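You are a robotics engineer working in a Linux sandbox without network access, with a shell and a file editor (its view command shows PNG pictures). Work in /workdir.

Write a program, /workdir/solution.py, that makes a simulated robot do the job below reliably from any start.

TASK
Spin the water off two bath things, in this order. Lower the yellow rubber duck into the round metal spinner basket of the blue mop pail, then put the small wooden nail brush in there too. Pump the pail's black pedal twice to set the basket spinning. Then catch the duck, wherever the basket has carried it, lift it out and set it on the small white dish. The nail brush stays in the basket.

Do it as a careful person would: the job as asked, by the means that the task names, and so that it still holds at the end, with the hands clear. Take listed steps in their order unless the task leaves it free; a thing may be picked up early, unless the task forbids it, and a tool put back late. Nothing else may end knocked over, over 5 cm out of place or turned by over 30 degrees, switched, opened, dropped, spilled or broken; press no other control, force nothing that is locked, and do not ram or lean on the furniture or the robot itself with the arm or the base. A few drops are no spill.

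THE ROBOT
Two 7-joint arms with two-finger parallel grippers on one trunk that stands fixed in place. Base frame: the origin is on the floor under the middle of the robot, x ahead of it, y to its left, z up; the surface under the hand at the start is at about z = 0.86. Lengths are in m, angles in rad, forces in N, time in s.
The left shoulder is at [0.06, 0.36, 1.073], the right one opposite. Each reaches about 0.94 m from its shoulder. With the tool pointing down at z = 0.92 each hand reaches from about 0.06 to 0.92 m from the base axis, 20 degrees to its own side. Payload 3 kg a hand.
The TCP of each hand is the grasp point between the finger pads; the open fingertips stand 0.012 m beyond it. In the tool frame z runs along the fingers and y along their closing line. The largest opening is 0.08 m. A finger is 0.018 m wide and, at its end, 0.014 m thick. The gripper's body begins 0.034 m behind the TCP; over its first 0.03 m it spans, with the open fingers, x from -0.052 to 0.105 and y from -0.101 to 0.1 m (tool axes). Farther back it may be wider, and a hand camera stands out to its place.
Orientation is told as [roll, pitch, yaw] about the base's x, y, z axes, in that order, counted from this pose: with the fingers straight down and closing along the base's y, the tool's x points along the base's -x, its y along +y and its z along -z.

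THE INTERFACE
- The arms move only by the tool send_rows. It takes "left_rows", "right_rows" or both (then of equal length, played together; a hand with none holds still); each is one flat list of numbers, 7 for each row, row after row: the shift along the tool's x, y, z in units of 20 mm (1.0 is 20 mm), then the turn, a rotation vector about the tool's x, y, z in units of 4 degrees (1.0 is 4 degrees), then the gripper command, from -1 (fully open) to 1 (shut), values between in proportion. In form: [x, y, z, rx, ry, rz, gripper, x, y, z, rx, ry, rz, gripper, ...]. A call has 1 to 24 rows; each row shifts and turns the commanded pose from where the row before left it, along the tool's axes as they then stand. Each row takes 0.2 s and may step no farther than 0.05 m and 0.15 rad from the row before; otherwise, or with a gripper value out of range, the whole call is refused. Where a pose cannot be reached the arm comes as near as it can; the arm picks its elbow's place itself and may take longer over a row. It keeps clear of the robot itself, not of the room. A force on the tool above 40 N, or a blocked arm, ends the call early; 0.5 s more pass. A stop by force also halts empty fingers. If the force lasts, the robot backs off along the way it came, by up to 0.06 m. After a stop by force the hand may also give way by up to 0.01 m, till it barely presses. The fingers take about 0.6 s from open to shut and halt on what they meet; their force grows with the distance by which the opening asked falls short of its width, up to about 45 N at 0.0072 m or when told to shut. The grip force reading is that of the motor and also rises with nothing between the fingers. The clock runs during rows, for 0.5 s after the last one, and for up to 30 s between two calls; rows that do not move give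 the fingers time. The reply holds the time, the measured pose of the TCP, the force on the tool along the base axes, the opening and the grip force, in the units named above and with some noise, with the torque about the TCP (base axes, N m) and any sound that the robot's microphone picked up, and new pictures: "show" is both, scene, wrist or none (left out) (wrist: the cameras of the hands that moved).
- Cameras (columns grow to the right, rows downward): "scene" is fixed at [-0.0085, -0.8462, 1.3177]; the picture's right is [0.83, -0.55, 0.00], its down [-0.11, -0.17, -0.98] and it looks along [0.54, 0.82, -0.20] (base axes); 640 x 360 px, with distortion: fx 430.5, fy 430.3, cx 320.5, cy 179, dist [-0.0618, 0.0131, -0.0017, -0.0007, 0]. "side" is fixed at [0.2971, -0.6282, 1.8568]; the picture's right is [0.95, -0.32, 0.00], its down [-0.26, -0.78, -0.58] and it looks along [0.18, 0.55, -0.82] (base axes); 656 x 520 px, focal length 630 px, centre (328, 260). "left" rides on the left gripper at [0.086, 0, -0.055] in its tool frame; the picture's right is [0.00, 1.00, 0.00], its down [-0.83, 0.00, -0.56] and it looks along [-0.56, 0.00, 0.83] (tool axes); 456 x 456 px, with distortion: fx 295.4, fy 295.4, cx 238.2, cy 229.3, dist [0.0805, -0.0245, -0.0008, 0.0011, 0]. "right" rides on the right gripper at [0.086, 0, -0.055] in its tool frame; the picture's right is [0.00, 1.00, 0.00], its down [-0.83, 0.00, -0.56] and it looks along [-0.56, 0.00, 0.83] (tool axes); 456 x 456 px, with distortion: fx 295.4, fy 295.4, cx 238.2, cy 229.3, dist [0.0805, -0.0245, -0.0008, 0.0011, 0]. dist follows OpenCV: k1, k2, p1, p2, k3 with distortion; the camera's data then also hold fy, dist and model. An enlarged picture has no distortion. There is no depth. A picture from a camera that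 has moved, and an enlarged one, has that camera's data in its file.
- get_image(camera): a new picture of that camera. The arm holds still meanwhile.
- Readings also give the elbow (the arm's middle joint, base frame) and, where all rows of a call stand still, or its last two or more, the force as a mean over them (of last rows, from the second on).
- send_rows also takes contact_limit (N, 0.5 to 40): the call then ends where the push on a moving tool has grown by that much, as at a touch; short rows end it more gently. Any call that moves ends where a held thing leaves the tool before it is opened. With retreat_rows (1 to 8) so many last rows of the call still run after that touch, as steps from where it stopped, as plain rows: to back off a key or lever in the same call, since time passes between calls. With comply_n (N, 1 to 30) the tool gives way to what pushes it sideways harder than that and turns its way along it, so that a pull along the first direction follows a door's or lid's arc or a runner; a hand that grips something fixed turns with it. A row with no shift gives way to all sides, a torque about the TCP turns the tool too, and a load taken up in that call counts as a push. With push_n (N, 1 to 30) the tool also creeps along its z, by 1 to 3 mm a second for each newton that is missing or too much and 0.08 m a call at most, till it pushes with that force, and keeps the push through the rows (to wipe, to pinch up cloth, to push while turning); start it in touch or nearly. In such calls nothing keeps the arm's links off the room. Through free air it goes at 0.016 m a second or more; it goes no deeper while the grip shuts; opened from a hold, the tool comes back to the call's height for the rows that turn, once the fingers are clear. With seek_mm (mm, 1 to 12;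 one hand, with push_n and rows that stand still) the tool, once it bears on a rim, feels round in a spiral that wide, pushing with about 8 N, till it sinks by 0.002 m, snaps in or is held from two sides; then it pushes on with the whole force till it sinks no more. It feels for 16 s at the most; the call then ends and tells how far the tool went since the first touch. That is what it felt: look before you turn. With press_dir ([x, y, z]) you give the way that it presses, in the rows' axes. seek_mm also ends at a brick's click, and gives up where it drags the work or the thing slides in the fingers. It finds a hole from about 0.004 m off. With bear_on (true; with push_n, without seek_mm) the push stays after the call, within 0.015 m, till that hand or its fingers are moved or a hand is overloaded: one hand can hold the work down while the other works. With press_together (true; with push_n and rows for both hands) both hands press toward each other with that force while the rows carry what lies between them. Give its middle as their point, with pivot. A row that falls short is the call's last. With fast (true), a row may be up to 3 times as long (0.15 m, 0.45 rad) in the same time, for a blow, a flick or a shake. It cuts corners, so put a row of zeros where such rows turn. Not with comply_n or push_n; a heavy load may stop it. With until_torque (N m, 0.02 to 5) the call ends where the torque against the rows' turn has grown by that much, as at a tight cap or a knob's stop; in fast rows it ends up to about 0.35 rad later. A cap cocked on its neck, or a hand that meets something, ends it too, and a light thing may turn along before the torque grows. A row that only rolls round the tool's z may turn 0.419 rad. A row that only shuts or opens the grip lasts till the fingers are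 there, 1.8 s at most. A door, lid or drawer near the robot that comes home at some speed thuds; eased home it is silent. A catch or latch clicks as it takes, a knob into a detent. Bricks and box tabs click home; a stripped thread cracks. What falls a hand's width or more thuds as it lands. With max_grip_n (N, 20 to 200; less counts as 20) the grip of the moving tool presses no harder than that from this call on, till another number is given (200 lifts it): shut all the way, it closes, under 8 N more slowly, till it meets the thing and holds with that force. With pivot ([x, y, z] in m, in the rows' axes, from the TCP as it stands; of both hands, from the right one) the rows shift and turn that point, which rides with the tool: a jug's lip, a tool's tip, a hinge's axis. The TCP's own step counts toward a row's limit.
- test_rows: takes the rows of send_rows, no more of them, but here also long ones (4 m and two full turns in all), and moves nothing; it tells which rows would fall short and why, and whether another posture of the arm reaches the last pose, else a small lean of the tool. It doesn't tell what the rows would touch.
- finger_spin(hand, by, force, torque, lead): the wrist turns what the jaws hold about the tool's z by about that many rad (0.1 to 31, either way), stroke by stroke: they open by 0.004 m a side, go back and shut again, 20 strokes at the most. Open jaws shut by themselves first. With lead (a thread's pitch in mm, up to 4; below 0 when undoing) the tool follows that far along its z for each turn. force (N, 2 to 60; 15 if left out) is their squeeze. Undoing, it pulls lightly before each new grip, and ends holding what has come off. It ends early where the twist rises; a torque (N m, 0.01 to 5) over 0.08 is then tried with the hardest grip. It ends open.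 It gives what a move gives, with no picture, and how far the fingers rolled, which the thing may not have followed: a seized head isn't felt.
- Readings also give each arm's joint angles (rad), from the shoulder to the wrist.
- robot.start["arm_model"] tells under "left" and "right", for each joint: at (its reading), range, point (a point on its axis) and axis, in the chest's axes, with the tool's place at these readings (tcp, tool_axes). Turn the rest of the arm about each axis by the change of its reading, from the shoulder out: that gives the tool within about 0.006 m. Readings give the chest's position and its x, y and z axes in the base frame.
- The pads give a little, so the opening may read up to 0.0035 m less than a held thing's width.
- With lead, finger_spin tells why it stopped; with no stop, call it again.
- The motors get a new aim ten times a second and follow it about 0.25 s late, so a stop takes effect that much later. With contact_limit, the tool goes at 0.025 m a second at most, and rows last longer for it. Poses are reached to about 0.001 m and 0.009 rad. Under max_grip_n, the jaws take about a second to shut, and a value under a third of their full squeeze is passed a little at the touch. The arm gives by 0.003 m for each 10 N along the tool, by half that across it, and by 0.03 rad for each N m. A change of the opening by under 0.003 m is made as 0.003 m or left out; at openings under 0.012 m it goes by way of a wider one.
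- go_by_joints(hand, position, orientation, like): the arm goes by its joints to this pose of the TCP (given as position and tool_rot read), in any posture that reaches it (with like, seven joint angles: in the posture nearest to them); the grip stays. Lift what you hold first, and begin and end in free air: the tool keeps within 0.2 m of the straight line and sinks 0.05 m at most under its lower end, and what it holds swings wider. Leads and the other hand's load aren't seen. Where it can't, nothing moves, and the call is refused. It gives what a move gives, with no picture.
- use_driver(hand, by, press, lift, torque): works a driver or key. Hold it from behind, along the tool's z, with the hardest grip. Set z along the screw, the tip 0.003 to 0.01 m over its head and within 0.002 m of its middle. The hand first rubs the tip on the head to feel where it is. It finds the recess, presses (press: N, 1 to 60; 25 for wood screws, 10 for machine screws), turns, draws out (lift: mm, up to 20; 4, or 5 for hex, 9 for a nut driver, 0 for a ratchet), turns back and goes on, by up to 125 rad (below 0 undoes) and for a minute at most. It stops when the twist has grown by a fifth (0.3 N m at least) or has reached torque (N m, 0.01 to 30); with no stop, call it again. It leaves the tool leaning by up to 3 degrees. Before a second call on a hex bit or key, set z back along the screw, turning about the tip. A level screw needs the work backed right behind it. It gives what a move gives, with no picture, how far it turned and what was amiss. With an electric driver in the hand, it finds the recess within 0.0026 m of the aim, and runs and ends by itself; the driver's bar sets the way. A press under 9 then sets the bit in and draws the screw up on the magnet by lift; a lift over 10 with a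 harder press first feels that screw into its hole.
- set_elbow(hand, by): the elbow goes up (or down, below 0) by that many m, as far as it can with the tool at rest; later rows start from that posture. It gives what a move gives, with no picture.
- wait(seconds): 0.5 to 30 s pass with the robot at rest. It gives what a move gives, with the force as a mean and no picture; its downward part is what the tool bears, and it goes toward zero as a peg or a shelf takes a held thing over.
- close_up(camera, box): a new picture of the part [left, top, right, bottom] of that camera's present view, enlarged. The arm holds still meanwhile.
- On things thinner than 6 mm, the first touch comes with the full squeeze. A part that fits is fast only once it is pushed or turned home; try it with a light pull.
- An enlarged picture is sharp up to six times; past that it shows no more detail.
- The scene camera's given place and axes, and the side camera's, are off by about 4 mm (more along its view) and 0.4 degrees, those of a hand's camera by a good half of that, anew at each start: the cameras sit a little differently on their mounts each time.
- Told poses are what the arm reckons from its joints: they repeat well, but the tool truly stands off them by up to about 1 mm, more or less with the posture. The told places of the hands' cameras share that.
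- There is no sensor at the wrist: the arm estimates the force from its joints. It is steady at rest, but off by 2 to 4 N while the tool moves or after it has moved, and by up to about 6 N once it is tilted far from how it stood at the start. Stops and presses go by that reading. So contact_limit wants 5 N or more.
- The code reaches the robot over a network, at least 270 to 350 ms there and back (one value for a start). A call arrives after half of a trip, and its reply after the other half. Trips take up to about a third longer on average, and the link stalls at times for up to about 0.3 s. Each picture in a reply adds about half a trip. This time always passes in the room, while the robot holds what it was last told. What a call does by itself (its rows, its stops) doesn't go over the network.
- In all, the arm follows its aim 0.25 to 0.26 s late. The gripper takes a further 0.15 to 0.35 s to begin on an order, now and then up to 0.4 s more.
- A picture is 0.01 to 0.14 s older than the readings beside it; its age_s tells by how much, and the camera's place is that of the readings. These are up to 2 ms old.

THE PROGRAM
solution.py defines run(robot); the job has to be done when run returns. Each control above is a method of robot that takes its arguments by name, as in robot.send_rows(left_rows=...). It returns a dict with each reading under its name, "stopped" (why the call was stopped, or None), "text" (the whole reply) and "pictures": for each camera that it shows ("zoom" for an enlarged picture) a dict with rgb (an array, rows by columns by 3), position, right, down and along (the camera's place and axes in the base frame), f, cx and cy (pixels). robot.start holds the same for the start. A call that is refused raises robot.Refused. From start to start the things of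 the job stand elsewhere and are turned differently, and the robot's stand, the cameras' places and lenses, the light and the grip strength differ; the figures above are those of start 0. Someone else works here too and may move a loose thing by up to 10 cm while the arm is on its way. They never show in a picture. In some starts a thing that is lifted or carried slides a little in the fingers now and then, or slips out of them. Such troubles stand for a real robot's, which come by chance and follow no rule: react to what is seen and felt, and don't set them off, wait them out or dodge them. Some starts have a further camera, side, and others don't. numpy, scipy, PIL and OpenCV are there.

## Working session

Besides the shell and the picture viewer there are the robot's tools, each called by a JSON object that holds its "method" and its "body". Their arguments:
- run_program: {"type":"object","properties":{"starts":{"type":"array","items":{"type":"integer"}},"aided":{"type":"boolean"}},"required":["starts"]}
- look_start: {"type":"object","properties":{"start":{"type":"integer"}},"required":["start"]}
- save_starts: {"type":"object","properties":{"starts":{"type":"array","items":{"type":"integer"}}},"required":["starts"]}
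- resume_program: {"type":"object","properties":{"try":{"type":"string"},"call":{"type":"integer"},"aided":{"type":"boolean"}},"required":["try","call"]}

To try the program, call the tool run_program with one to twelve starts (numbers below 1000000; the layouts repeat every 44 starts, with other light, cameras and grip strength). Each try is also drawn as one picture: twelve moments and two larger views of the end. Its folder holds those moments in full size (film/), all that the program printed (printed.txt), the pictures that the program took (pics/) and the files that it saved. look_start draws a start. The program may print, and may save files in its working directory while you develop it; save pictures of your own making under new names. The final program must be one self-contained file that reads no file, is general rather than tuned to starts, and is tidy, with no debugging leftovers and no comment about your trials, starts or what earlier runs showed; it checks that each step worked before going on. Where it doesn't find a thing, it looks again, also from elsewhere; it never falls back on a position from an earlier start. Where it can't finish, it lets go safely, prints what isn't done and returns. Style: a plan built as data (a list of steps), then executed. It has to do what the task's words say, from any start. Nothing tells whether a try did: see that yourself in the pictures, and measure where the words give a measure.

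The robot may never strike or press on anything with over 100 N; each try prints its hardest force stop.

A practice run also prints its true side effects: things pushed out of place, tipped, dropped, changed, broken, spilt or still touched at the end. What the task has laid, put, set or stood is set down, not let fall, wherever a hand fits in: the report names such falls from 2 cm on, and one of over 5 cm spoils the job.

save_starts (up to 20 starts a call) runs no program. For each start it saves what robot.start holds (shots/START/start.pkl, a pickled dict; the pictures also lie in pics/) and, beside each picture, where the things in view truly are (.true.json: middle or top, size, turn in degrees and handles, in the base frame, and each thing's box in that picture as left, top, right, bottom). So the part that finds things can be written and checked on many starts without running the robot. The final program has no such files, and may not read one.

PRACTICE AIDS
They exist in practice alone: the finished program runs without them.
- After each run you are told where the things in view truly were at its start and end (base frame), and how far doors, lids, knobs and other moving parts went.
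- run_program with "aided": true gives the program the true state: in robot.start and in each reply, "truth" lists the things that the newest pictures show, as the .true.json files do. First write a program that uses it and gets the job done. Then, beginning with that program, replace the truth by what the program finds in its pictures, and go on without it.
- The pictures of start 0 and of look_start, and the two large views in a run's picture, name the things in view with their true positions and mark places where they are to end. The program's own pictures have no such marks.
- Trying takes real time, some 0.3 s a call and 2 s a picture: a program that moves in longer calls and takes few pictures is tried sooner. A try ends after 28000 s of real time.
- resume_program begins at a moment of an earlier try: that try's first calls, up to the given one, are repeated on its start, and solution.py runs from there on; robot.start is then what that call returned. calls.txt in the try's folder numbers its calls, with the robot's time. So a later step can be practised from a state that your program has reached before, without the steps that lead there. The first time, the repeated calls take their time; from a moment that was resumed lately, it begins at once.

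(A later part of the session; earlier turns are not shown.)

```bash
cd /workdir && cat src/c_views.py src/d_scene.py
```

```text
# ---------------------------------------------------------------------------- pictures

DISC = cv2.getStructuringElement(cv2.MORPH_ELLIPSE, (7, 7))


def grain(rgb):
    """How speckled the picture is at each pixel; the border of a plain surface stays sharp."""
    grey = cv2.GaussianBlur(rgb.mean(axis=2), (0, 0), 0.7) + 15
    speckle = np.log(cv2.morphologyEx(grey, cv2.MORPH_CLOSE, DISC) / cv2.morphologyEx(grey, cv2.MORPH_OPEN, DISC))
    return cv2.medianBlur(speckle, 5)


def counter_look(rgb):
    """Colour and grain of the counter, the most speckled of the dull surfaces in view."""
    smooth = cv2.blur(rgb, (9, 9))
    speckle = cv2.erode(cv2.blur(grain(rgb), (5, 5)), DISC, iterations=3)
    dull = (smooth.min(axis=2) >= 0.55 * smooth.max(axis=2)) & (smooth.mean(axis=2) > 30)
    chosen = dull & (speckle >= np.percentile(speckle[dull], 80))
    return np.r_[np.median(smooth[chosen], axis=0), np.median(speckle[chosen])]


def colour_maps(rgb, look):
    """For each colour of the job, how much each pixel has of it, from 0 to 1."""
    def within(quantity, *limits):
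        return np.interp(quantity, limits, [0, 1, 1, 0])

    balanced = (cv2.GaussianBlur(rgb, (0, 0), 0.8) + 2) / look[:3].astype(np.float32)
    hue, saturation, value = cv2.split(cv2.cvtColor(balanced, cv2.COLOR_RGB2HSV))
    speckle = grain(rgb) / look[3]
    brightness = np.sqrt(ramp(value, 0.08, 1.8))
    # Ratios of the channels tell wood from yellow in light and shade alike.
    red, warm = np.log(balanced[..., 0] / balanced[..., 1]), np.log(balanced[..., 1] / balanced[..., 2])
    tint = np.degrees(np.arctan2(red, warm))
    orange = ramp(red, 0.45, 0.75) * ramp(warm, 0.0, 0.3) * ramp(value, 0.1, 0.3)
    yellow = within(tint, -18, -8, 12, 22) * ramp(warm, 0.35, 1.4)
    wood = within(tint, 10, 18, 38, 50) * ramp(red + warm, 0.15, 0.45) * ramp(red, 0.9, 0.6)
    blue = within(hue, 180, 192, 215, 232) * ramp(saturation, 0.15, 0.5) * ramp(value, 0.02, 0.08)
    bare = (cv2.blur(speckle, (5, 5)) > 0.5) & (cv2.blur(saturation, (5, 5)) < 0.35)
    return {"yellow": np.maximum(yellow, orange) * brightness, "orange": orange, "wood": wood * brightness,
            "blue": blue, "metal": (1 - blue) * ramp(value, 0.1, 0.4),
            "white": ramp(speckle, 0.9, 0.3) * ramp(value, 0.25, 0.8) * ramp(saturation, 0.35, 0.18),
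            "black": ramp(cv2.morphologyEx(value, cv2.MORPH_CLOSE, DISC) ** 0.5, 1.1, 0.45) * (1 - blue),
            "bare": cv2.erode(bare.astype(np.uint8), DISC)}


class Camera:
    """One camera: how the counter looks to it, and how far it sits off its told place."""

    def __init__(self):
        self.mount = np.eye(4)
        self.looks, self.features, self.matches = [], [], []

    def view(self, picture, opening=None, overview=False):
        """Makes a view of a picture; an overview of the counter also teaches the camera."""
        rgb = picture["rgb"].astype(np.float32)
        if overview:
            self.looks.append(counter_look(rgb))
        view = View(picture, self, colour_maps(rgb, max(self.looks, key=lambda look: look[3])))
        if opening is not None:
            view.mask_fingers(opening)
            if overview:
                self.match(view, picture["rgb"])
                self.calibrate()
        return view

    def on_counter(self, told, rays, mount):
        poses = told @ mount
        rays = (poses[..., :3, :3] @ rays[..., None])[..., 0]
        return origin(poses) + rays * (COUNTER - origin(poses)[..., 2:]) / np.minimum(rays[:, 2:], -0.2)

    def match(self, view, rgb):
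        """Pairs specks of the counter in this view with the same specks in earlier ones."""
        keys, marks = cv2.SIFT_create(1500).detectAndCompute(cv2.cvtColor(rgb, cv2.COLOR_RGB2GRAY), None)
        if len(keys) < 10:
            return
        rays = view.rays(np.array([key.pt for key in keys]) - 0.25)
        for told, earlier_rays, earlier_marks in self.features[-6:]:
            pairs = np.array([(best.queryIdx, best.trainIdx)
                              for best, second in cv2.BFMatcher().knnMatch(marks, earlier_marks, k=2)
                              if best.distance < 0.78 * second.distance], int).reshape(-1, 2)
            here, there = rays[pairs[:, 0]], earlier_rays[pairs[:, 1]]
            close = apart(self.on_counter(view.told, here, self.mount),
                          self.on_counter(told, there, self.mount)) < 0.02
            if close.sum() >= 8:
                self.matches.append((view.told, here[close], told, there[close]))
        self.features.append((view.told, rays, marks))

    def calibrate(self):
        def mount(error):
            return shift(error[:3] * 0.003) @ turn(error[3:] * 0.005)

        def residuals(error):
            guess = mount(error)
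            misses = [self.on_counter(*pair[:2], guess) - self.on_counter(*pair[2:], guess) for pair in self.matches]
            return np.r_[np.vstack(misses)[:, :2].ravel() / 0.0005, error]

        if self.matches:
            self.mount = mount(least_squares(residuals, np.zeros(6), loss="soft_l1", max_nfev=25).x)


class View:
    """One picture, as colour maps, and the place it was taken from."""

    def __init__(self, picture, camera, maps):
        self.camera = camera
        self.maps = {name: image.astype(np.float32) for name, image in maps.items()}
        left, _, right = np.linalg.svd(np.c_[picture["right"], picture["down"], picture["along"]])
        self.told = shift(np.asarray(picture["position"]))
        self.told[:3, :3] = left @ right
        self.focus = np.array([picture["f"], picture.get("fy") or picture["f"]])
        self.centre = np.array([picture["cx"], picture["cy"]])
        self.distortion = np.zeros(5) if picture.get("dist") is None else np.asarray(picture["dist"], float)

    @property
    def eye(self):
        return origin(self.told @ self.camera.mount)

    def pixel_size(self, point):
        return length(point - self.eye) / self.focus[0]

    def rays(self, pixels):
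        ideal = cv2.undistortPoints(((pixels - self.centre) / self.focus)[:, None], np.eye(3), self.distortion)
        return np.c_[ideal[:, 0], np.ones(len(pixels))]

    def pixels(self, local):
        """Column and row of points given in the camera's frame; far outside if out of view."""
        depth = np.maximum(local[..., 2], 1e-3)
        x, y = local[..., 0] / depth, local[..., 1] / depth
        k1, k2, p1, p2, k3 = self.distortion
        r2 = x * x + y * y
        gain = np.where(r2 < 1.6, 1 + r2 * (k1 + r2 * (k2 + r2 * k3)), 10)
        return np.stack([x * gain + 2 * p1 * x * y + p2 * (r2 + 2 * x * x),
                         y * gain + 2 * p2 * x * y + p1 * (r2 + 2 * y * y)], axis=-1) * self.focus + self.centre

    def sample(self, colour, points):
        """The colour's map at these points; not a number where the picture doesn't show them."""
        pixels = self.pixels(placed(np.linalg.inv(self.told @ self.camera.mount), points))
        return ndimage.map_coordinates(self.maps[colour], [pixels[..., 1], pixels[..., 0]], order=1, cval=np.nan)

    def mask_fingers(self, opening):
        along = np.array([-np.sin(CAMERA_SLANT), 0, np.cos(CAMERA_SLANT)])
        mask = np.zeros(self.maps["blue"].shape, np.uint8)
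        for side in (-1, 1):
            corners = np.array([[x, side * (opening / 2 + y), z] for x in (-0.011, 0.011)
                                for y, z in ((0, 0.013), (0.017, 0.013), (0, -0.034), (0.032, -0.034))])
            pixels = self.pixels((corners - CAMERA_PLACE) @ np.c_[LEFT, np.cross(along, LEFT), along])
            cv2.fillConvexPoly(mask, cv2.convexHull(pixels.astype(np.int32)), 1)
        mask = cv2.dilate(mask, np.ones((17, 17), np.uint8)) > 0
        for image in self.maps.values():
            image[mask] = np.nan


# ------------------------------------------------------------------------------- scene

class Counter:
    """The counter's front edge, and how high the other things on it stand."""

    CELL = 0.01
    LEVELS = 9      # what stands higher than so many cells counts as high as the pail
    CORNER = np.array([-0.1, -1.15, COUNTER])

    def __init__(self):
        self.cells = self.CORNER + self.CELL * np.moveaxis(np.mgrid[:135, :230, :1], 0, -1)[:, :, 0]
        self.levels = np.full(self.cells.shape[:2], self.LEVELS)
        self.seen = np.zeros(self.levels.shape, bool)
        self.inward, self.edge, self.field = AHEAD, 0.0, None

    def depth(self, points):
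        """How far the points lie behind the front edge."""
        return points @ self.inward - self.edge

    def carve(self, view):
        """Nothing stands in the way of a ray that ends on bare counter."""
        self.seen |= np.isfinite(view.sample("bare", self.cells))
        for level in reversed(range(self.LEVELS)):
            clear = view.sample("bare", self.cells + UP * level * self.CELL) > 0.9
            self.levels[clear & (self.levels > level)] = level
        self.revise()

    def clear(self, centre, radius):
        """Takes a thing of the job out of the map."""
        self.levels[apart(self.cells, centre) < radius] = 0
        self.revise()

    def revise(self):
        """The counter runs along the longest straight border of its bare top."""
        self.field = None
        top = ndimage.binary_opening(self.levels == 0, np.ones((7, 7)))
        border = self.cells[top & ndimage.binary_dilation(self.seen & (self.levels > 0))]
        if len(border):
            inwards = ring(1.0, 0.0, 360)[abs(wrap(around(360))) < 1.2]
            votes = [np.convolve(np.bincount(((border @ inward + 2) / self.CELL).astype(int)), [1, 2, 1]).max()
                     for inward in inwards]
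            self.inward = inwards[np.argmax(votes)]
            depths = self.cells[self.seen | top] @ self.inward
            order = np.argsort(depths)
            self.edge = depths[order][np.argmin(np.cumsum(top[self.seen | top][order] - 0.1))]

    def room(self, points):
        """Distance from the points to whatever else stands on the counter."""
        if self.field is None:
            levels = np.where(self.levels < self.LEVELS, self.levels, (PAIL_RIM - COUNTER) / self.CELL)
            levels[(self.depth(self.cells) < 0.04) | (self.levels < 2)] = 0
            self.field = ndimage.distance_transform_edt(np.arange(36) >= levels[..., None]) * self.CELL
        index = np.moveaxis(points - self.CORNER, -1, 0) / self.CELL
        return ndimage.map_coordinates(self.field, index, order=1, mode="nearest") - self.CELL / 2

    def free_spots(self):
        """Places on bare counter with room for a thing."""
        spots = self.cells[::3, ::3][ndimage.binary_erosion(self.levels < 2, iterations=5)[::3, ::3]]
        return spots[(self.depth(spots) > 0.06) & (self.depth(spots) < 0.25)]

    def lookouts(self):
        """Places all along the front of the counter."""
        return (self.edge + 0.14) * self.inward + np.outer(np.arange(-1.0, 1.01, 0.25), np.cross(UP, self.inward)) + UP * COUNTER


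class Scene:
    """Where the things of the job are, and how to find them in views."""

    SLACK_AT_REST = np.array([0.01, 0.01, 1e-4, 1e-3, 1e-3, 0.2])
    SLACK_IN_HAND = np.array([0.006, 0.001, 0.002, 0.03, 0.12, 0.2])

    def __init__(self):
        self.counter = Counter()
        self.poses = {}

    def note(self, name, pose):
        self.poses[name] = pose
        self.counter.clear(self.spot(name), SHAPES[name].radius + 0.02)

    def spot(self, name):
        return SHAPES[name].centre(self.poses[name])

    def in_pail(self, point):
        return apart(point, self.spot("pail")) < PAIL_MOUTH

    def floor_under(self, shape, point):
        if shape not in (DUCK, BRUSH):
            return COUNTER
        if self.in_pail(point):
            return BASKET_FLOOR
        return DISH_FLOOR if "dish" in self.poses and apart(point, self.spot("dish")) < 0.03 else COUNTER

    def behind_pail(self, eye, points):
        """Which points the pail or its basket hides from the eye."""
        if "pail" not in self.poses:
            return np.zeros((eye - points).shape[:-1], bool)
        centre, rays = self.spot("pail"), eye - points

        def rising_to(height):
            return points + rays * np.clip((height - points[..., 2:]) / np.maximum(rays[..., 2:], 1e-3), 0, 1)

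        run = (rising_to(PAIL_RIM) - points) * FLAT
        share = np.clip(dot(centre - points, run) / (dot(run, run) + 1e-9), 0, 1)
        wall = PAIL_FOOT + (PAIL_RADIUS - PAIL_FOOT) * share + 0.003
        from_outside = apart(points + share[..., None] * run, centre) < wall
        from_inside = (apart(points + run, centre) > PAIL_MOUTH - 0.003) | (
            (points[..., 2] < BASKET_RIM - 0.005) & (apart(rising_to(BASKET_RIM), centre) > BASKET_RADIUS - 0.003))
        return np.where(apart(points, centre) < PAIL_FOOT - 0.01, from_inside, from_outside)

    def outlines(self, shape, pose, views):
        """The unhidden pieces of a shape's outline, as view, colour, points and normals."""
        for view in views:
            eye = view.eye
            for colour, points, normals in shape.outline(pose, eye):
                hidden = self.behind_pail(eye, points) & (shape is not PAIL)
                for name in self.poses.keys() & {"duck", "brush"}:
                    if SHAPES[name] is not shape and apart(self.spot(name), origin(pose)) < 0.15:
                        hidden |= SHAPES[name].hides(self.poses[name], eye, points)
                if not hidden.all():
                    yield view, colour, points[~hidden], normals[~hidden]

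    def contrast(self, shape, pose, views, offsets=np.zeros((1, 3)), width=0.002):
        """How much more of its colour lies inside the outline than outside, for each offset."""
        total, count = np.zeros((2, len(offsets)))
        for view, colour, points, normals in self.outlines(shape, pose, views):
            across = normals * max(width, 2.5 * view.pixel_size(origin(pose)))
            points = points + offsets[:, None]
            drop = view.sample(colour, points - across) - view.sample(colour, points + across)
            total += np.nansum(drop, axis=1)
            count += np.isfinite(drop).sum(axis=1)
        return total / (count + 10)

    def refine(self, shape, pose, views, slack, frame=np.eye(4)):
        """Draws the outline onto the nearest edges; slack limits each shift and turn in the frame's axes."""
        axes, drift = frame[:3, :3], np.zeros(6)
        for reach in (0.008, 0.006, 0.004, 0.003):
            rows, misses = [np.diag(1 / slack)], [-drift / slack]
            steps = np.linspace(-reach, reach, 17)
            for view, colour, points, normals in self.outlines(shape, pose, views):
                pixel = view.pixel_size(origin(pose))
                lines = points[:, None] + normals[:, None] * steps[:, None]
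                across = normals[:, None] * max(1.2 * pixel, steps[1] - steps[0])
                drop = view.sample(colour, lines - across) - view.sample(colour, lines + across)
                seen = np.isfinite(drop).all(axis=1)
                drop, points, normals = np.maximum(drop[seen], 0), points[seen], normals[seen]
                votes = (drop * (1 - 0.5 * (steps / reach) ** 2)) ** 4 + 1e-12
                miss = votes @ steps / votes.sum(axis=1)
                trust = ramp(drop.max(axis=1), 0.05, 0.3) / np.hypot(1, 2.5 * miss / reach) / (0.002 + 2 * pixel)
                rows.append(np.c_[normals @ axes, np.cross(points - origin(pose), normals) @ axes] * trust[:, None])
                misses.append(miss * trust)
            change = np.linalg.lstsq(np.vstack(rows), np.concatenate(misses), rcond=None)[0]
            drift += change
            pose = moved_to(turn(axes @ change[3:]) @ pose, origin(pose) + axes @ change[:3])
        return Fit(self.contrast(shape, pose, views)[0], pose)

    def slide(self, shape, pose, views, first=AHEAD, second=LEFT):
        """The best of the poses that lie a few steps from this one along two directions."""
        steps = np.arange(-5, 6) * shape.step
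        offsets = np.c_[tuple(combinations(steps, steps))] @ np.array([first, second])
        scores = self.contrast(shape, pose, views, offsets, shape.step)
        return Fit(scores.max(), shift(offsets[scores.argmax()]) @ pose)

    def track(self, name, views):
        """Fits a resting thing close to where it was last seen."""
        rough = self.slide(SHAPES[name], self.poses[name], views)
        return self.refine(SHAPES[name], rough.pose, views, self.SLACK_AT_REST)

    def track_in_hand(self, name, tool, view):
        rough = self.slide(SHAPES[name], self.poses[name], [view], axis(tool, 0), 0.3 * axis(tool, 2))
        return self.refine(SHAPES[name], rough.pose, [view], self.SLACK_IN_HAND, tool)

    def leads(self, shape, views, centre, radius, floor):
        """The places around the centre where a patch of the shape's colour has about its size."""
        cell = 0.005
        height, inner, outer = shape.core
        span = np.arange(-radius - shape.radius, radius + shape.radius, cell)
        x, y = np.meshgrid(span, span, indexing="ij")
        points = np.stack([x + centre[0], y + centre[1], np.full(x.shape, floor + height)], axis=-1)
        layers = np.array([view.sample(next(iter(shape.patches)), points) for view in views])
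        possible = np.hypot(x, y) < radius
        if shape is not PAIL:
            layers[np.array([self.behind_pail(view.eye, points) for view in views])] = np.nan
            depth = self.counter.depth(points)
            possible &= (self.in_pail(points) == (floor == BASKET_FLOOR)) & (depth > -0.12) & (depth < 0.4)
        colour = np.nansum(layers, axis=0) / (np.isfinite(layers).sum(axis=0) + 0.3)
        size = int((shape.radius + 0.025) / cell)
        spread = np.hypot(*np.mgrid[-size:size + 1, -size:size + 1]) * cell
        core, margin = (spread >= inner) & (spread <= outer), (spread > shape.radius) & (spread <= size * cell)
        merit = cv2.filter2D(colour, -1, core / core.sum() - 0.8 * margin / margin.sum()) * possible
        peaks = (merit == ndimage.maximum_filter(merit, 11)) & (merit > 0.08)
        return list(points[peaks][np.argsort(-merit[peaks])[:3]])

    def match(self, shape, views, lead):
        """Tries each way for the shape to rest near the lead."""
        trials = []
        for roll, height in shape.rests:
            for yaw in around(shape.yaws):
                pose = shift(UP * (self.floor_under(shape, lead) + height)) @ turn(UP, yaw) @ turn(AHEAD, roll)
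                trials.append(self.slide(shape, shift((lead - shape.centre(pose)) * FLAT) @ pose, views))
        trials.sort(key=lambda fit: -fit.score)
        return best_of(self.refine(shape, fit.pose, views, self.SLACK_AT_REST) for fit in trials[:5])

    def search(self, name, views, centre, radius):
        """The best fit of a thing within the radius of the centre, on the counter or in the basket."""
        shape = SHAPES[name]
        leads = self.leads(shape, views, centre, radius, COUNTER)
        if shape in (DUCK, BRUSH) and apart(centre, self.spot("pail")) < radius + BASKET_RADIUS:
            leads += self.leads(shape, views, self.spot("pail"), BASKET_RADIUS - 0.02, BASKET_FLOOR)
        return best_of(self.match(shape, views, lead) for lead in leads)

    def search_pedal(self, views):
        """The best fit of the pedal, as a pose at the pail's foot that points along it."""
        poses = shift(self.spot("pail")) @ turn(UP, around(120))
        rough = best_of(Fit(self.contrast(PEDAL, pose, views, width=0.006)[0], pose) for pose in poses)
        return self.refine(PEDAL, rough.pose, views, self.SLACK_AT_REST * [0.3, 0.3, 1, 1, 1, 1])
```

```bash
cd /workdir && cat src/e_arm.py src/f_planner.py
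```

```text
# -------------------------------------------------------------------------------- arms

FINGER = np.array([[0, 0.007, 0.004, 0.009], [0, 0.009, -0.009, 0.011], [0, 0.013, -0.023, 0.013]])
PALM = np.vstack([balls([x, -0.093, -0.042], [x, 0.093, -0.042], 0.008, 11) for x in (-0.01, 0.01)])
HAND = np.vstack([PALM,
                  balls([0, -0.081, -0.06], [0, 0.081, -0.06], 0.02, 7),
                  balls([0, -0.072, -0.09], [0, 0.072, -0.09], 0.028, 5),
                  balls([0.05, 0, -0.075], [0.09, 0, -0.065], 0.022, 3),
                  balls([-0.037, -0.012, -0.062], [-0.037, 0.012, -0.062], 0.018, 2),
                  balls([0, 0, -0.135], [0, 0, -0.25], 0.05, 3)])
# Balls along the forearm: distance back from the wrist, offset toward the other arm, radius.
FOREARM = np.array([[0, 0, 0.064], [0, 0.07, 0.066], [0.07, 0.085, 0.055], [0.14, 0.07, 0.06],
                    [0.2, 0.02, 0.08], [0.28, 0, 0.085], [0.36, 0, 0.09]])


class Arm:
    """One arm: what it can reach, the room it takes, and its moves."""

    UPPER, FORE, ELBOW_OFFSET = 0.3266, 0.3928, np.radians(12.1)
    MAX_SPAN, MIN_RADIUS, MAX_TWIST = 0.705, 0.32, 2.62

    def __init__(self, robot, side):
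        self.robot, self.side = robot, side
        self.sign = 1 if side == "left" else -1
        start = robot.start
        self.shoulder = start["chest position"] + np.dot(start["arm_model"][side]["point"][1], start["chest axes"])
        self.camera = Camera()
        self.read(start)
        self.goal, self.opening = self.pose, WIDE_OPEN

    def wrist(self, poses):
        """Where the wrist joint is, and the direction from it to the tool's axis."""
        along = axis(poses, 2)
        hub = origin(poses) - 0.207 * along
        outward = unit(hub - self.shoulder - along * dot(hub - self.shoulder, along)[..., None])
        return hub - 0.088 * outward, outward

    def span(self, poses):
        return length(self.wrist(poses)[0] - self.shoulder)

    def twist(self, poses):
        """How far the last joint stands from the middle of its range."""
        outward, facing = self.wrist(poses)[1], -axis(poses, 0)
        angle = np.arctan2(dot(facing, np.cross(outward, axis(poses, 2))), dot(facing, outward))
        return wrap(angle + self.sign * np.pi / 4)

    def strain(self, poses):
        """A cost for awkward poses; infinite for those out of reach."""
        span, twist = self.span(poses), abs(self.twist(poses))
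        outward = unit((origin(poses) - self.shoulder) * FLAT)
        lean = axis(poses, 2) * FLAT
        other_lean = lean - outward * np.maximum(dot(lean, outward), 0)[..., None]
        cost = 0.6 * ramp(span, 0.67, self.MAX_SPAN) + 0.05 * twist + length(lean) + 2 * dot(other_lean, other_lean)
        swing = self.sign * bearing(outward)
        return cost + only((span < self.MAX_SPAN) & (twist < self.MAX_TWIST) & (length(other_lean) < 0.6)
                           & (apart(origin(poses), self.shoulder) > self.MIN_RADIUS) & (swing > -1.1) & (swing < 1.7))

    def eased(self, poses):
        """The poses, with the fingers swung outward where the arm would else be too short."""
        hinge = np.cross(unit((origin(poses) - self.shoulder) * FLAT), UP)
        for _ in range(3):
            lean = np.clip((self.span(poses) - self.MAX_SPAN) / 0.2, 0, 0.4)
            poses = moved_to(turn(hinge, lean) @ poses, origin(poses))
        return poses

    def bulk(self, poses, openings):
        """Centres and radii of balls that cover the fingers, the hand and the forearm."""
        fingers = [placed(poses, FINGER[:, :3] * [1, side, 1]) + (side * axis(poses, 1) * openings[..., None] / 2)[..., None, :]
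                   for side in (-1, 1)]
        wrist = self.wrist(poses)[0][..., None, :]
        span, chord = length(wrist - self.shoulder)[..., None], unit(wrist - self.shoulder)
        bend = np.arccos(np.clip((span ** 2 + self.FORE ** 2 - self.UPPER ** 2) / (2 * span * self.FORE), -1, 1))
        across = unit(np.cross(chord, UP))
        back = np.cross(across, chord) * np.sin(bend + self.ELBOW_OFFSET) - chord * np.cos(bend + self.ELBOW_OFFSET)
        forearm = wrist + back * FOREARM[:, :1] + self.sign * across * FOREARM[:, 1:2]
        return (np.concatenate(fingers + [placed(poses, HAND[:, :3]), forearm], axis=-2),
                np.r_[FINGER[:, 3], FINGER[:, 3], HAND[:, 3], FOREARM[:, 2]])

    def read(self, reply):
        self.reply = reply
        self.pose = shift(np.array(reply[self.side + "_position"]))
        self.pose[:3, :3] = Rotation.from_euler("xyz", reply[self.side + "_tool_rot"]).as_matrix() @ np.diag([-1, 1, -1])
        self.width = reply[self.side + "_grip_width"]

    @property
    def holding(self):
        return self.opening == 0 and self.width > 0.025 and self.reply[self.side + "_grip_force"] > 6

    def view(self, overview=False):
        """The hand camera's picture from the last reply."""
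        picture = self.reply.get("pictures", {}).get(self.side) or self.robot.get_image(camera=self.side)["pictures"][self.side]
        return self.camera.view(picture, self.width, overview)

    def follow(self, poses, speed=0.18, rest=0, **options):
        """Plays rows through the poses, then rests for some rows; tells whether the tool got there."""
        grip, rows, waypoints = 1 - 2 * self.opening / WIDE_OPEN, [], []
        here = self.goal
        for there in poses:
            spin = Rotation.from_matrix(here[:3, :3].T @ there[:3, :3]).as_rotvec()
            step = origin(there) - origin(here)
            count = int(max(length(step) / (0.2 * speed), length(spin) / 0.14) + 0.999) or 1
            for _ in range(count):
                rows.append([*(step @ here[:3, :3] / count / 0.02), *(spin / count / np.radians(4)), grip])
                here = shift(step / count) @ here @ turn(spin / count)
                waypoints.append(here)
        rows += [[0] * 6 + [grip]] * rest
        waypoints += [here] * rest
        for first in range(0, len(rows), 24):
            last = min(first + 24, len(rows))
            call = {key: value for key, value in options.items() if key != "show" or last == len(rows)}
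            call[self.side + "_rows"] = [float(number) for row in rows[first:last] for number in row]
            self.read(self.robot.send_rows(**call))
            self.goal = waypoints[last - 1]
            if self.reply["stopped"] or length(origin(self.pose) - origin(self.goal)) > 0.02:
                self.goal = self.pose
                return False
        return True

    def move(self, poses, **options):
        if not self.follow(poses, **options):
            raise Setback(self.reply["stopped"] or f"the {self.side} arm fell short")

    def set_fingers(self, opening, **options):
        self.opening = opening
        self.move([], rest=7 if opening == 0 else 5, **options)

    def route(self, goal):
        """Poses from here to the goal that keep the last joint within its range."""
        def split(pose):
            hinge = np.cross(axis(pose, 2), UP)
            lean = unit(hinge) * np.arccos(np.clip(-pose[2, 2], -1, 1))
            heading = bearing(-axis(turn(-lean) @ pose, 0))
            twist = wrap(heading - bearing(origin(pose) - self.shoulder) + self.sign * np.pi / 4)
            return np.r_[origin(pose), lean, twist - self.sign * np.pi / 4]

        start, end = split(self.goal), split(goal)
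        count = int(max(length((end - start)[:3]) / 0.03, length((end - start)[3:]) / 0.12)) + 1
        mix = np.linspace(start, end, count + 1)[1:]
        spokes = (mix[:, :3] - self.shoulder) * FLAT
        positions = mix[:, :3] + unit(spokes) * np.maximum(self.MIN_RADIUS - length(spokes), 0)[:, None]
        return self.eased(shift(positions) @ turn(mix[:, 3:6]) @ tool_pose(bearing(spokes) + mix[:, 6]))

    def travel(self, goal, **options):
        self.move(self.route(self.eased(goal)), rest=2, **options)

    def park(self):
        outward = self.sign * np.pi / 4
        goal = moved_to(tool_pose(outward), (self.shoulder + 0.36 * axis(turn(UP, outward), 0)) * FLAT + UP * (TRAVEL_HEIGHT + 0.06))
        if length(origin(goal) - origin(self.pose)) > 0.01:
            self.travel(goal)


# ---------------------------------------------------------------------------- planning

HEADINGS = around(24)
PITCHES = np.arange(-4, 9) * 0.15


@dataclass
class Choice:
    """A pose for a hand, with its cost; thing is where the thing in that hand then is."""
    cost: float = np.inf
    arm: Arm = None
    tool: np.ndarray = None
    opening: float = WIDE_OPEN
    thing: np.ndarray = None

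    @property
    def held(self):
        return np.linalg.inv(self.tool) @ self.thing


def cheapest(costs, extra, bound=np.inf):
    """Index and sum of the least cost plus extra cost under the bound; extra is asked only as needed."""
    order, best = np.argsort(costs), None
    for first in range(0, len(order), 400):
        batch = order[first:first + 400]
        batch = batch[costs[batch] < bound]
        if not len(batch):
            break
        totals = costs[batch] + extra(batch, bound - costs[batch])
        if totals.min() < bound:
            best, bound = batch[totals.argmin()], totals.min()
    return best, bound


def duck_grips(pose):
    """Tool poses, openings, costs and the duck's poses once gripped: by its head or, lying, by its body."""
    heading, pitch, depth = combinations(bearing(axis(pose, 0)) + HEADINGS, PITCHES, [0.004, 0.007])
    tools = tool_pose(heading, pitch)
    head, body = placed(pose, np.array([DUCK_HEAD, [-0.014, 0, 0.021]]))
    closing, approach = axis(tools, 1) @ pose[:3, :3], axis(tools, 2) @ pose[:3, :3]
    by_head = only((abs(closing[:, 2]) < 0.2) & (approach[:, 2] < -0.8)) + 0.5 * closing[:, 0] ** 4
    by_body = only((abs(closing[:, 2]) > 0.95) & (abs(pitch) < 0.35)) + 1.0
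    grips = np.r_[moved_to(tools, head - axis(tools, 2) * depth[:, None]),
                  moved_to(tools, body + UP * (0.017 + depth[:, None]))]
    costs = np.r_[by_head, by_body] + np.tile(150 * (depth - 0.004), 2)
    return grips, np.full(len(grips), 0.072), costs, np.broadcast_to(pose, grips.shape)


def brush_grips(pose):
    """The same for the brush: across its top; jaws that come askew turn it most of the way."""
    yaw = bearing(axis(pose, 0))
    heading, pitch, along = combinations(yaw + HEADINGS, PITCHES[abs(PITCHES) < 0.5],
                                         [-0.032, -0.025, -0.013, 0, 0.013, 0.025, 0.032])
    skew = wrap(2 * (heading - yaw)) / 2
    points = origin(pose) + np.outer(along, axis(pose, 0)) + 0.016 * UP
    openings = np.minimum((0.036 + 0.018 * abs(np.sin(skew))) / np.cos(np.minimum(abs(skew), 1)) + 0.022, WIDE_OPEN)
    swing = turn(UP, skew - np.clip(0.4 * skew, -0.27, 0.27))
    costs = only(abs(skew) < 0.8) + 1.5 * abs(skew) + 0.5 * ramp(abs(along), 0.025, 0.032)
    return moved_to(tool_pose(heading, pitch), points), openings, costs, shift(points) @ swing @ shift(-points) @ pose


GRIPS = {"duck": duck_grips, "brush": brush_grips}
FLOORS = {"pail": BASKET_FLOOR, "dish": DISH_FLOOR}


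def hanging(shape, held, floor):
    """For each pitch of the hand: how low it can take a held thing, and a cost for letting go there."""
    hands = tool_pose(0 * PITCHES, PITCHES)
    things = hands @ held
    rolls, heights = np.array(shape.rests).T
    tilts = np.arccos(np.clip(things[:, 2, 1:3] @ [np.sin(rolls), np.cos(rolls)], -1, 1))
    rest, tilt = tilts.argmin(axis=1), tilts.min(axis=1)
    levels = floor - placed(things, shape.hull)[..., 2].min(axis=1)
    if floor == BASKET_FLOOR:
        levels = np.maximum(levels, BASKET_RIM + 0.003 - (placed(hands, PALM[:, :3])[..., 2] - PALM[:, 3]).min(axis=1))
    fall = levels + shape.centre(things)[:, 2] - floor - (heights + shape.middle[2] * np.cos(rolls))[rest]
    costs = only((tilt < shape.tilt) & (fall < 0.04)) + 40 * fall + 5 * ramp(fall, 0.016, 0.04)
    if shape is DUCK:
        costs += 3 * tilt + (rest > 0) * (20 if floor == DISH_FLOOR else 2)
    return levels, costs


def pedal_tools(pedal, tools, angle):
    """The tool poses that put the shut fingertips on the pedal's tread when it is down by the angle."""
    tread = pedal @ shift(PEDAL_PIVOT) @ turn(LEFT, angle - PEDAL_SLOPE) @ shift(np.array([0.088, 0, 0.007]))
    return moved_to(tools, origin(tread) - 0.012 * axis(tools, 2))


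class Planner:
    """Chooses poses for the hands."""

    def __init__(self, scene, arms):
        self.scene, self.arms = scene, arms

    def above(self, poses, height):
        """The poses raised along their way of approach, which slants away from the pail's wall."""
        spokes = (origin(poses) - self.scene.spot("pail")) * FLAT
        slant = np.interp(length(spokes), [0.05, 0.11, 0.14, 0.3, 0.4], [-2.5, -1, 0.7, 0.3, 0])
        return shift((UP + spokes * slant[..., None]) * np.asarray(height)[..., None]) @ poses

    def overhead(self, pose):
        return self.above(pose, TRAVEL_HEIGHT - origin(pose)[2])

    def tightness(self, centres, radii, name):
        """A cost for balls that come close to anything but the named thing; infinite where they touch."""
        def cost(gaps, least, ample):
            gap = (gaps - radii).min(axis=1)
            return only(gap > least) + ramp(gap, ample, 0) ** 2

        spoke, height = apart(centres, self.scene.spot("pail")), centres[..., 2]
        share = ramp(height, COUNTER, PAIL_RIM - 0.0035)
        wall = np.hypot(spoke - np.interp(share, [0, 1], [PAIL_FOOT, PAIL_RADIUS]) + 0.0035,
                        np.maximum(height - PAIL_RIM + 0.0035, 0)) - 0.0035
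        inside, over = BASKET_RADIUS - spoke, height - BASKET_RIM
        basket = np.where(spoke < PAIL_FOOT, np.hypot(np.maximum(inside, 0), np.maximum(over, 0)), 1.0)
        total = 3 * cost(wall, 0.002, 0.02) + cost(basket, 0.001, 0.008) + 3 * cost(self.scene.counter.room(centres), 0.004, 0.03)
        for other in self.scene.poses.keys() & GRIPS.keys() - {name}:
            body = SHAPES[other].body
            gaps = cdist(placed(self.scene.poses[other], body[:, :3]), centres.reshape(-1, 3)) - body[:, 3:]
            total += 2 * cost(gaps.min(axis=0).reshape(height.shape), 0.002, 0.015)
        return total

    def crowding(self, arm, tools, openings, name=None, held=None, limits=np.inf):
        """The tightness for the arm and its load on the way down to these poses, up to the limits."""
        costs, openings = np.zeros(len(tools)), np.broadcast_to(openings, len(tools))
        for height in (0, 0.02, 0.05, 0.09, 0.15):
            some = costs < limits
            if not some.any():
                break
            poses = arm.eased(self.above(tools[some], height))
            centres, radii = arm.bulk(poses, openings[some])
            lowest = (centres[..., 2] - radii).min(axis=1) - COUNTER
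            total = self.tightness(centres, radii, name) + only(lowest > 0.008) + ramp(lowest, 0.02, 0)
            if held is not None:
                body = SHAPES[name].body
                total += self.tightness(placed(poses @ held, body[:, :3]), body[:, 3], name)
            costs[some] = np.maximum(costs[some], total)
        return costs

    def outlook(self, target, arms, earlier):
        """From where to look at the target: steeply, unhindered, and otherwise than the earlier poses."""
        heading, slant = combinations(HEADINGS, [0.12, 0.27, 0.42, 0.6, 0.8])
        tools = tool_pose(heading, CAMERA_SLANT - 0.2 - slant)
        eyes = placed(tools, CAMERA_PLACE[None])[:, 0]
        back = np.tan(slant) * (TRAVEL_HEIGHT + eyes[:, 2] - target[2])
        tools = moved_to(tools, (target - eyes - back[:, None] * axis(turn(UP, heading), 0)) * FLAT + UP * TRAVEL_HEIGHT)
        eyes += origin(tools)
        depth = self.scene.counter.depth
        costs = 1.5 * abs(slant - 0.27) + only((depth(origin(tools) - 0.25 * axis(tools, 2)) < 0.29) & (depth(eyes) < 0.4))
        costs += 3 * self.scene.behind_pail(eyes[:, None], target + ring(0.06, 0.0, 12)).mean(axis=1)
        for pose in earlier:
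            costs += ramp(abs(wrap(heading - bearing(-axis(pose, 0)))), 1.6, 0)
        choices = []
        for rank, arm in enumerate(arms):
            totals = costs + 0.2 * arm.strain(tools) + 0.12 * abs(arm.twist(tools) - arm.twist(arm.pose)) + 0.6 * rank
            choices.append(Choice(totals.min(), arm, tools[totals.argmin()]))
        return min(choices, key=lambda choice: choice.cost)

    def spots(self, name, onward):
        """Where a thing can be stood on the counter for the onward arm, and a cost for each place."""
        spots = self.scene.counter.free_spots()
        for other in self.scene.poses.keys() - {name}:
            spots = spots[apart(spots, self.scene.spot(other)) > SHAPES[other].radius + 0.06]
        costs = (3 * ramp(apart(spots, onward.shoulder), 0.7, 0.9) + 2 * ramp(apart(spots, self.scene.spot("pail")), 0.29, 0.19)
                 + ramp(self.scene.counter.depth(spots), 0.1, 0.05) + ramp(self.scene.counter.room(spots + 0.1 * UP), 0.15, 0.05))
        return spots[costs < 4], costs[costs < 4]

    def nearest_arm(self, place):
        return min(self.arms, key=lambda arm: apart(arm.shoulder, self.scene.spot(place)))

    def setting(self, arm, name, held, opening, place, aside=False, bound=np.inf):
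        """How the arm best sets what it holds in its place or, with aside, on the counter on the way there."""
        shape, goal = SHAPES[name], self.scene.spot(place)
        floor = COUNTER if aside else FLOORS[place]
        levels, pitch_costs = hanging(shape, held, floor)
        if aside:
            spots, spot_costs = self.spots(name, self.nearest_arm(place))
        elif place == "pail":
            along, across = combinations(np.arange(-4, 8) * 0.0085, np.arange(-2, 3) * 0.011)
            spots, spot_costs = np.c_[along, across, 0 * along], 0 * along
        else:
            spots, spot_costs = goal[None], np.zeros(1)
        heading, pitch, spot = combinations(HEADINGS, np.flatnonzero(pitch_costs < bound), np.arange(len(spots)))
        if not len(heading):
            return Choice()
        tools = shift(np.outer(levels[pitch], UP)) @ tool_pose(heading, PITCHES[pitch])
        if floor == BASKET_FLOOR:
            tools = shift(goal * FLAT + placed(turn(UP, heading), spots[spot][:, None])[:, 0]) @ tools
        else:
            tools = shift((spots[spot] - shape.centre(tools @ held)) * FLAT) @ tools
        things = tools @ held
        centres = shape.centre(things)
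        costs = pitch_costs[pitch] + spot_costs[spot] + arm.strain(tools)
        if floor == BASKET_FLOOR and shape is DUCK:
            # Tail to the wall: the spin then leaves its head near the middle, and the brush has room.
            costs += 110 * abs(apart(centres, goal) - 0.049) + 1.5 * (1 - dot(axis(things, 0), unit((goal - centres) * FLAT)))
        elif aside and shape is BRUSH:
            costs += 1 - abs(dot(axis(things, 0), unit((centres - self.nearest_arm(place).shoulder) * FLAT)))
        best, cost = cheapest(costs, lambda some, limits: self.crowding(arm, tools[some], opening, name, held, limits), bound)
        return Choice() if best is None else Choice(cost, arm, tools[best], opening, things[best])

    def grips(self, name):
        """All safe grips on a thing as it lies."""
        shape = SHAPES[name]
        tools, openings, costs, things = GRIPS[name](self.scene.poses[name])
        if not self.scene.in_pail(self.scene.spot(name)):
            swung = apart(placed(things, shape.body[:, :3]), self.scene.spot("pail")) - shape.body[:, 3]
            costs = costs + 2 * ramp(swung.min(axis=1), PAIL_FOOT + 0.006, PAIL_FOOT - 0.01)
        for arm in self.arms:
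            totals = costs + arm.strain(tools)
            totals += self.crowding(arm, tools, openings, name, limits=np.where(totals < np.inf, np.inf, 0))
            for index in np.flatnonzero(totals < np.inf):
                yield Choice(totals[index], arm, tools[index], openings[index], things[index])

    def transfer(self, name, place, aside=False, bound=np.inf):
        """The grip and the setting that together cost least, and that cost."""
        floor = COUNTER if aside else FLOORS[place]
        ranked = [(grip.cost + hanging(SHAPES[name], grip.held, floor)[1].min(), grip) for grip in self.grips(name)]
        best, tried, budget = (bound, None, None), set(), 60
        for least, grip in sorted(ranked, key=lambda entry: entry[0]):
            if least + 0.5 >= best[0] or budget <= 0:
                break
            hold = (grip.arm.side, *np.round(grip.held, 3).flat)
            if hold not in tried:
                tried.add(hold)
                setting = self.setting(grip.arm, name, grip.held, 0.054, place, aside, best[0] - grip.cost - 0.1)
                if setting.arm:
                    best = (grip.cost + setting.cost, grip, setting)
                budget -= 2 if best[1] else 0.2
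        return best

    def next_move(self, name, place):
        """A grip for taking the thing to its place, and whether it first goes aside onto the counter."""
        direct, grip, _ = self.transfer(name, place)
        if direct > 3:
            first, side_grip, setting = self.transfer(name, place, aside=True, bound=direct - 2)
            if side_grip:
                before = self.scene.poses[name]
                self.scene.poses[name] = setting.thing
                onward = self.transfer(name, place, bound=direct - first - 1)[1]
                self.scene.poses[name] = before
                if onward or not grip:
                    return side_grip, True
        if not grip:
            raise Setback(f"no safe grip on the {name} was found")
        return grip, False

    def pedal_press(self):
        """The arm and the hand's turn for pressing the pedal, with the fingertips on its tread."""
        pedal = self.scene.poses["pedal"]
        heading, pitch = combinations(bearing(-axis(pedal, 0)) + np.linspace(-0.6, 0.6, 5), [-0.45, -0.3, -0.15])
        top, bottom = (pedal_tools(pedal, tool_pose(heading, pitch), angle) for angle in (0.0, PEDAL_TRAVEL))
        choices = []
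        for arm in self.arms:
            costs = arm.strain(top) + arm.strain(bottom) + self.crowding(arm, top, 0.0) + self.crowding(arm, bottom, 0.0)
            costs += 4 * abs(pitch + 0.3) + dot(axis(top, 1), axis(pedal, 0)) ** 2
            choices.append(Choice(costs.min(), arm, top[costs.argmin()], 0.0))
        best = min(choices, key=lambda choice: choice.cost)
        if best.cost == np.inf:
            raise Setback("no safe way to the pedal was found")
        return best
```

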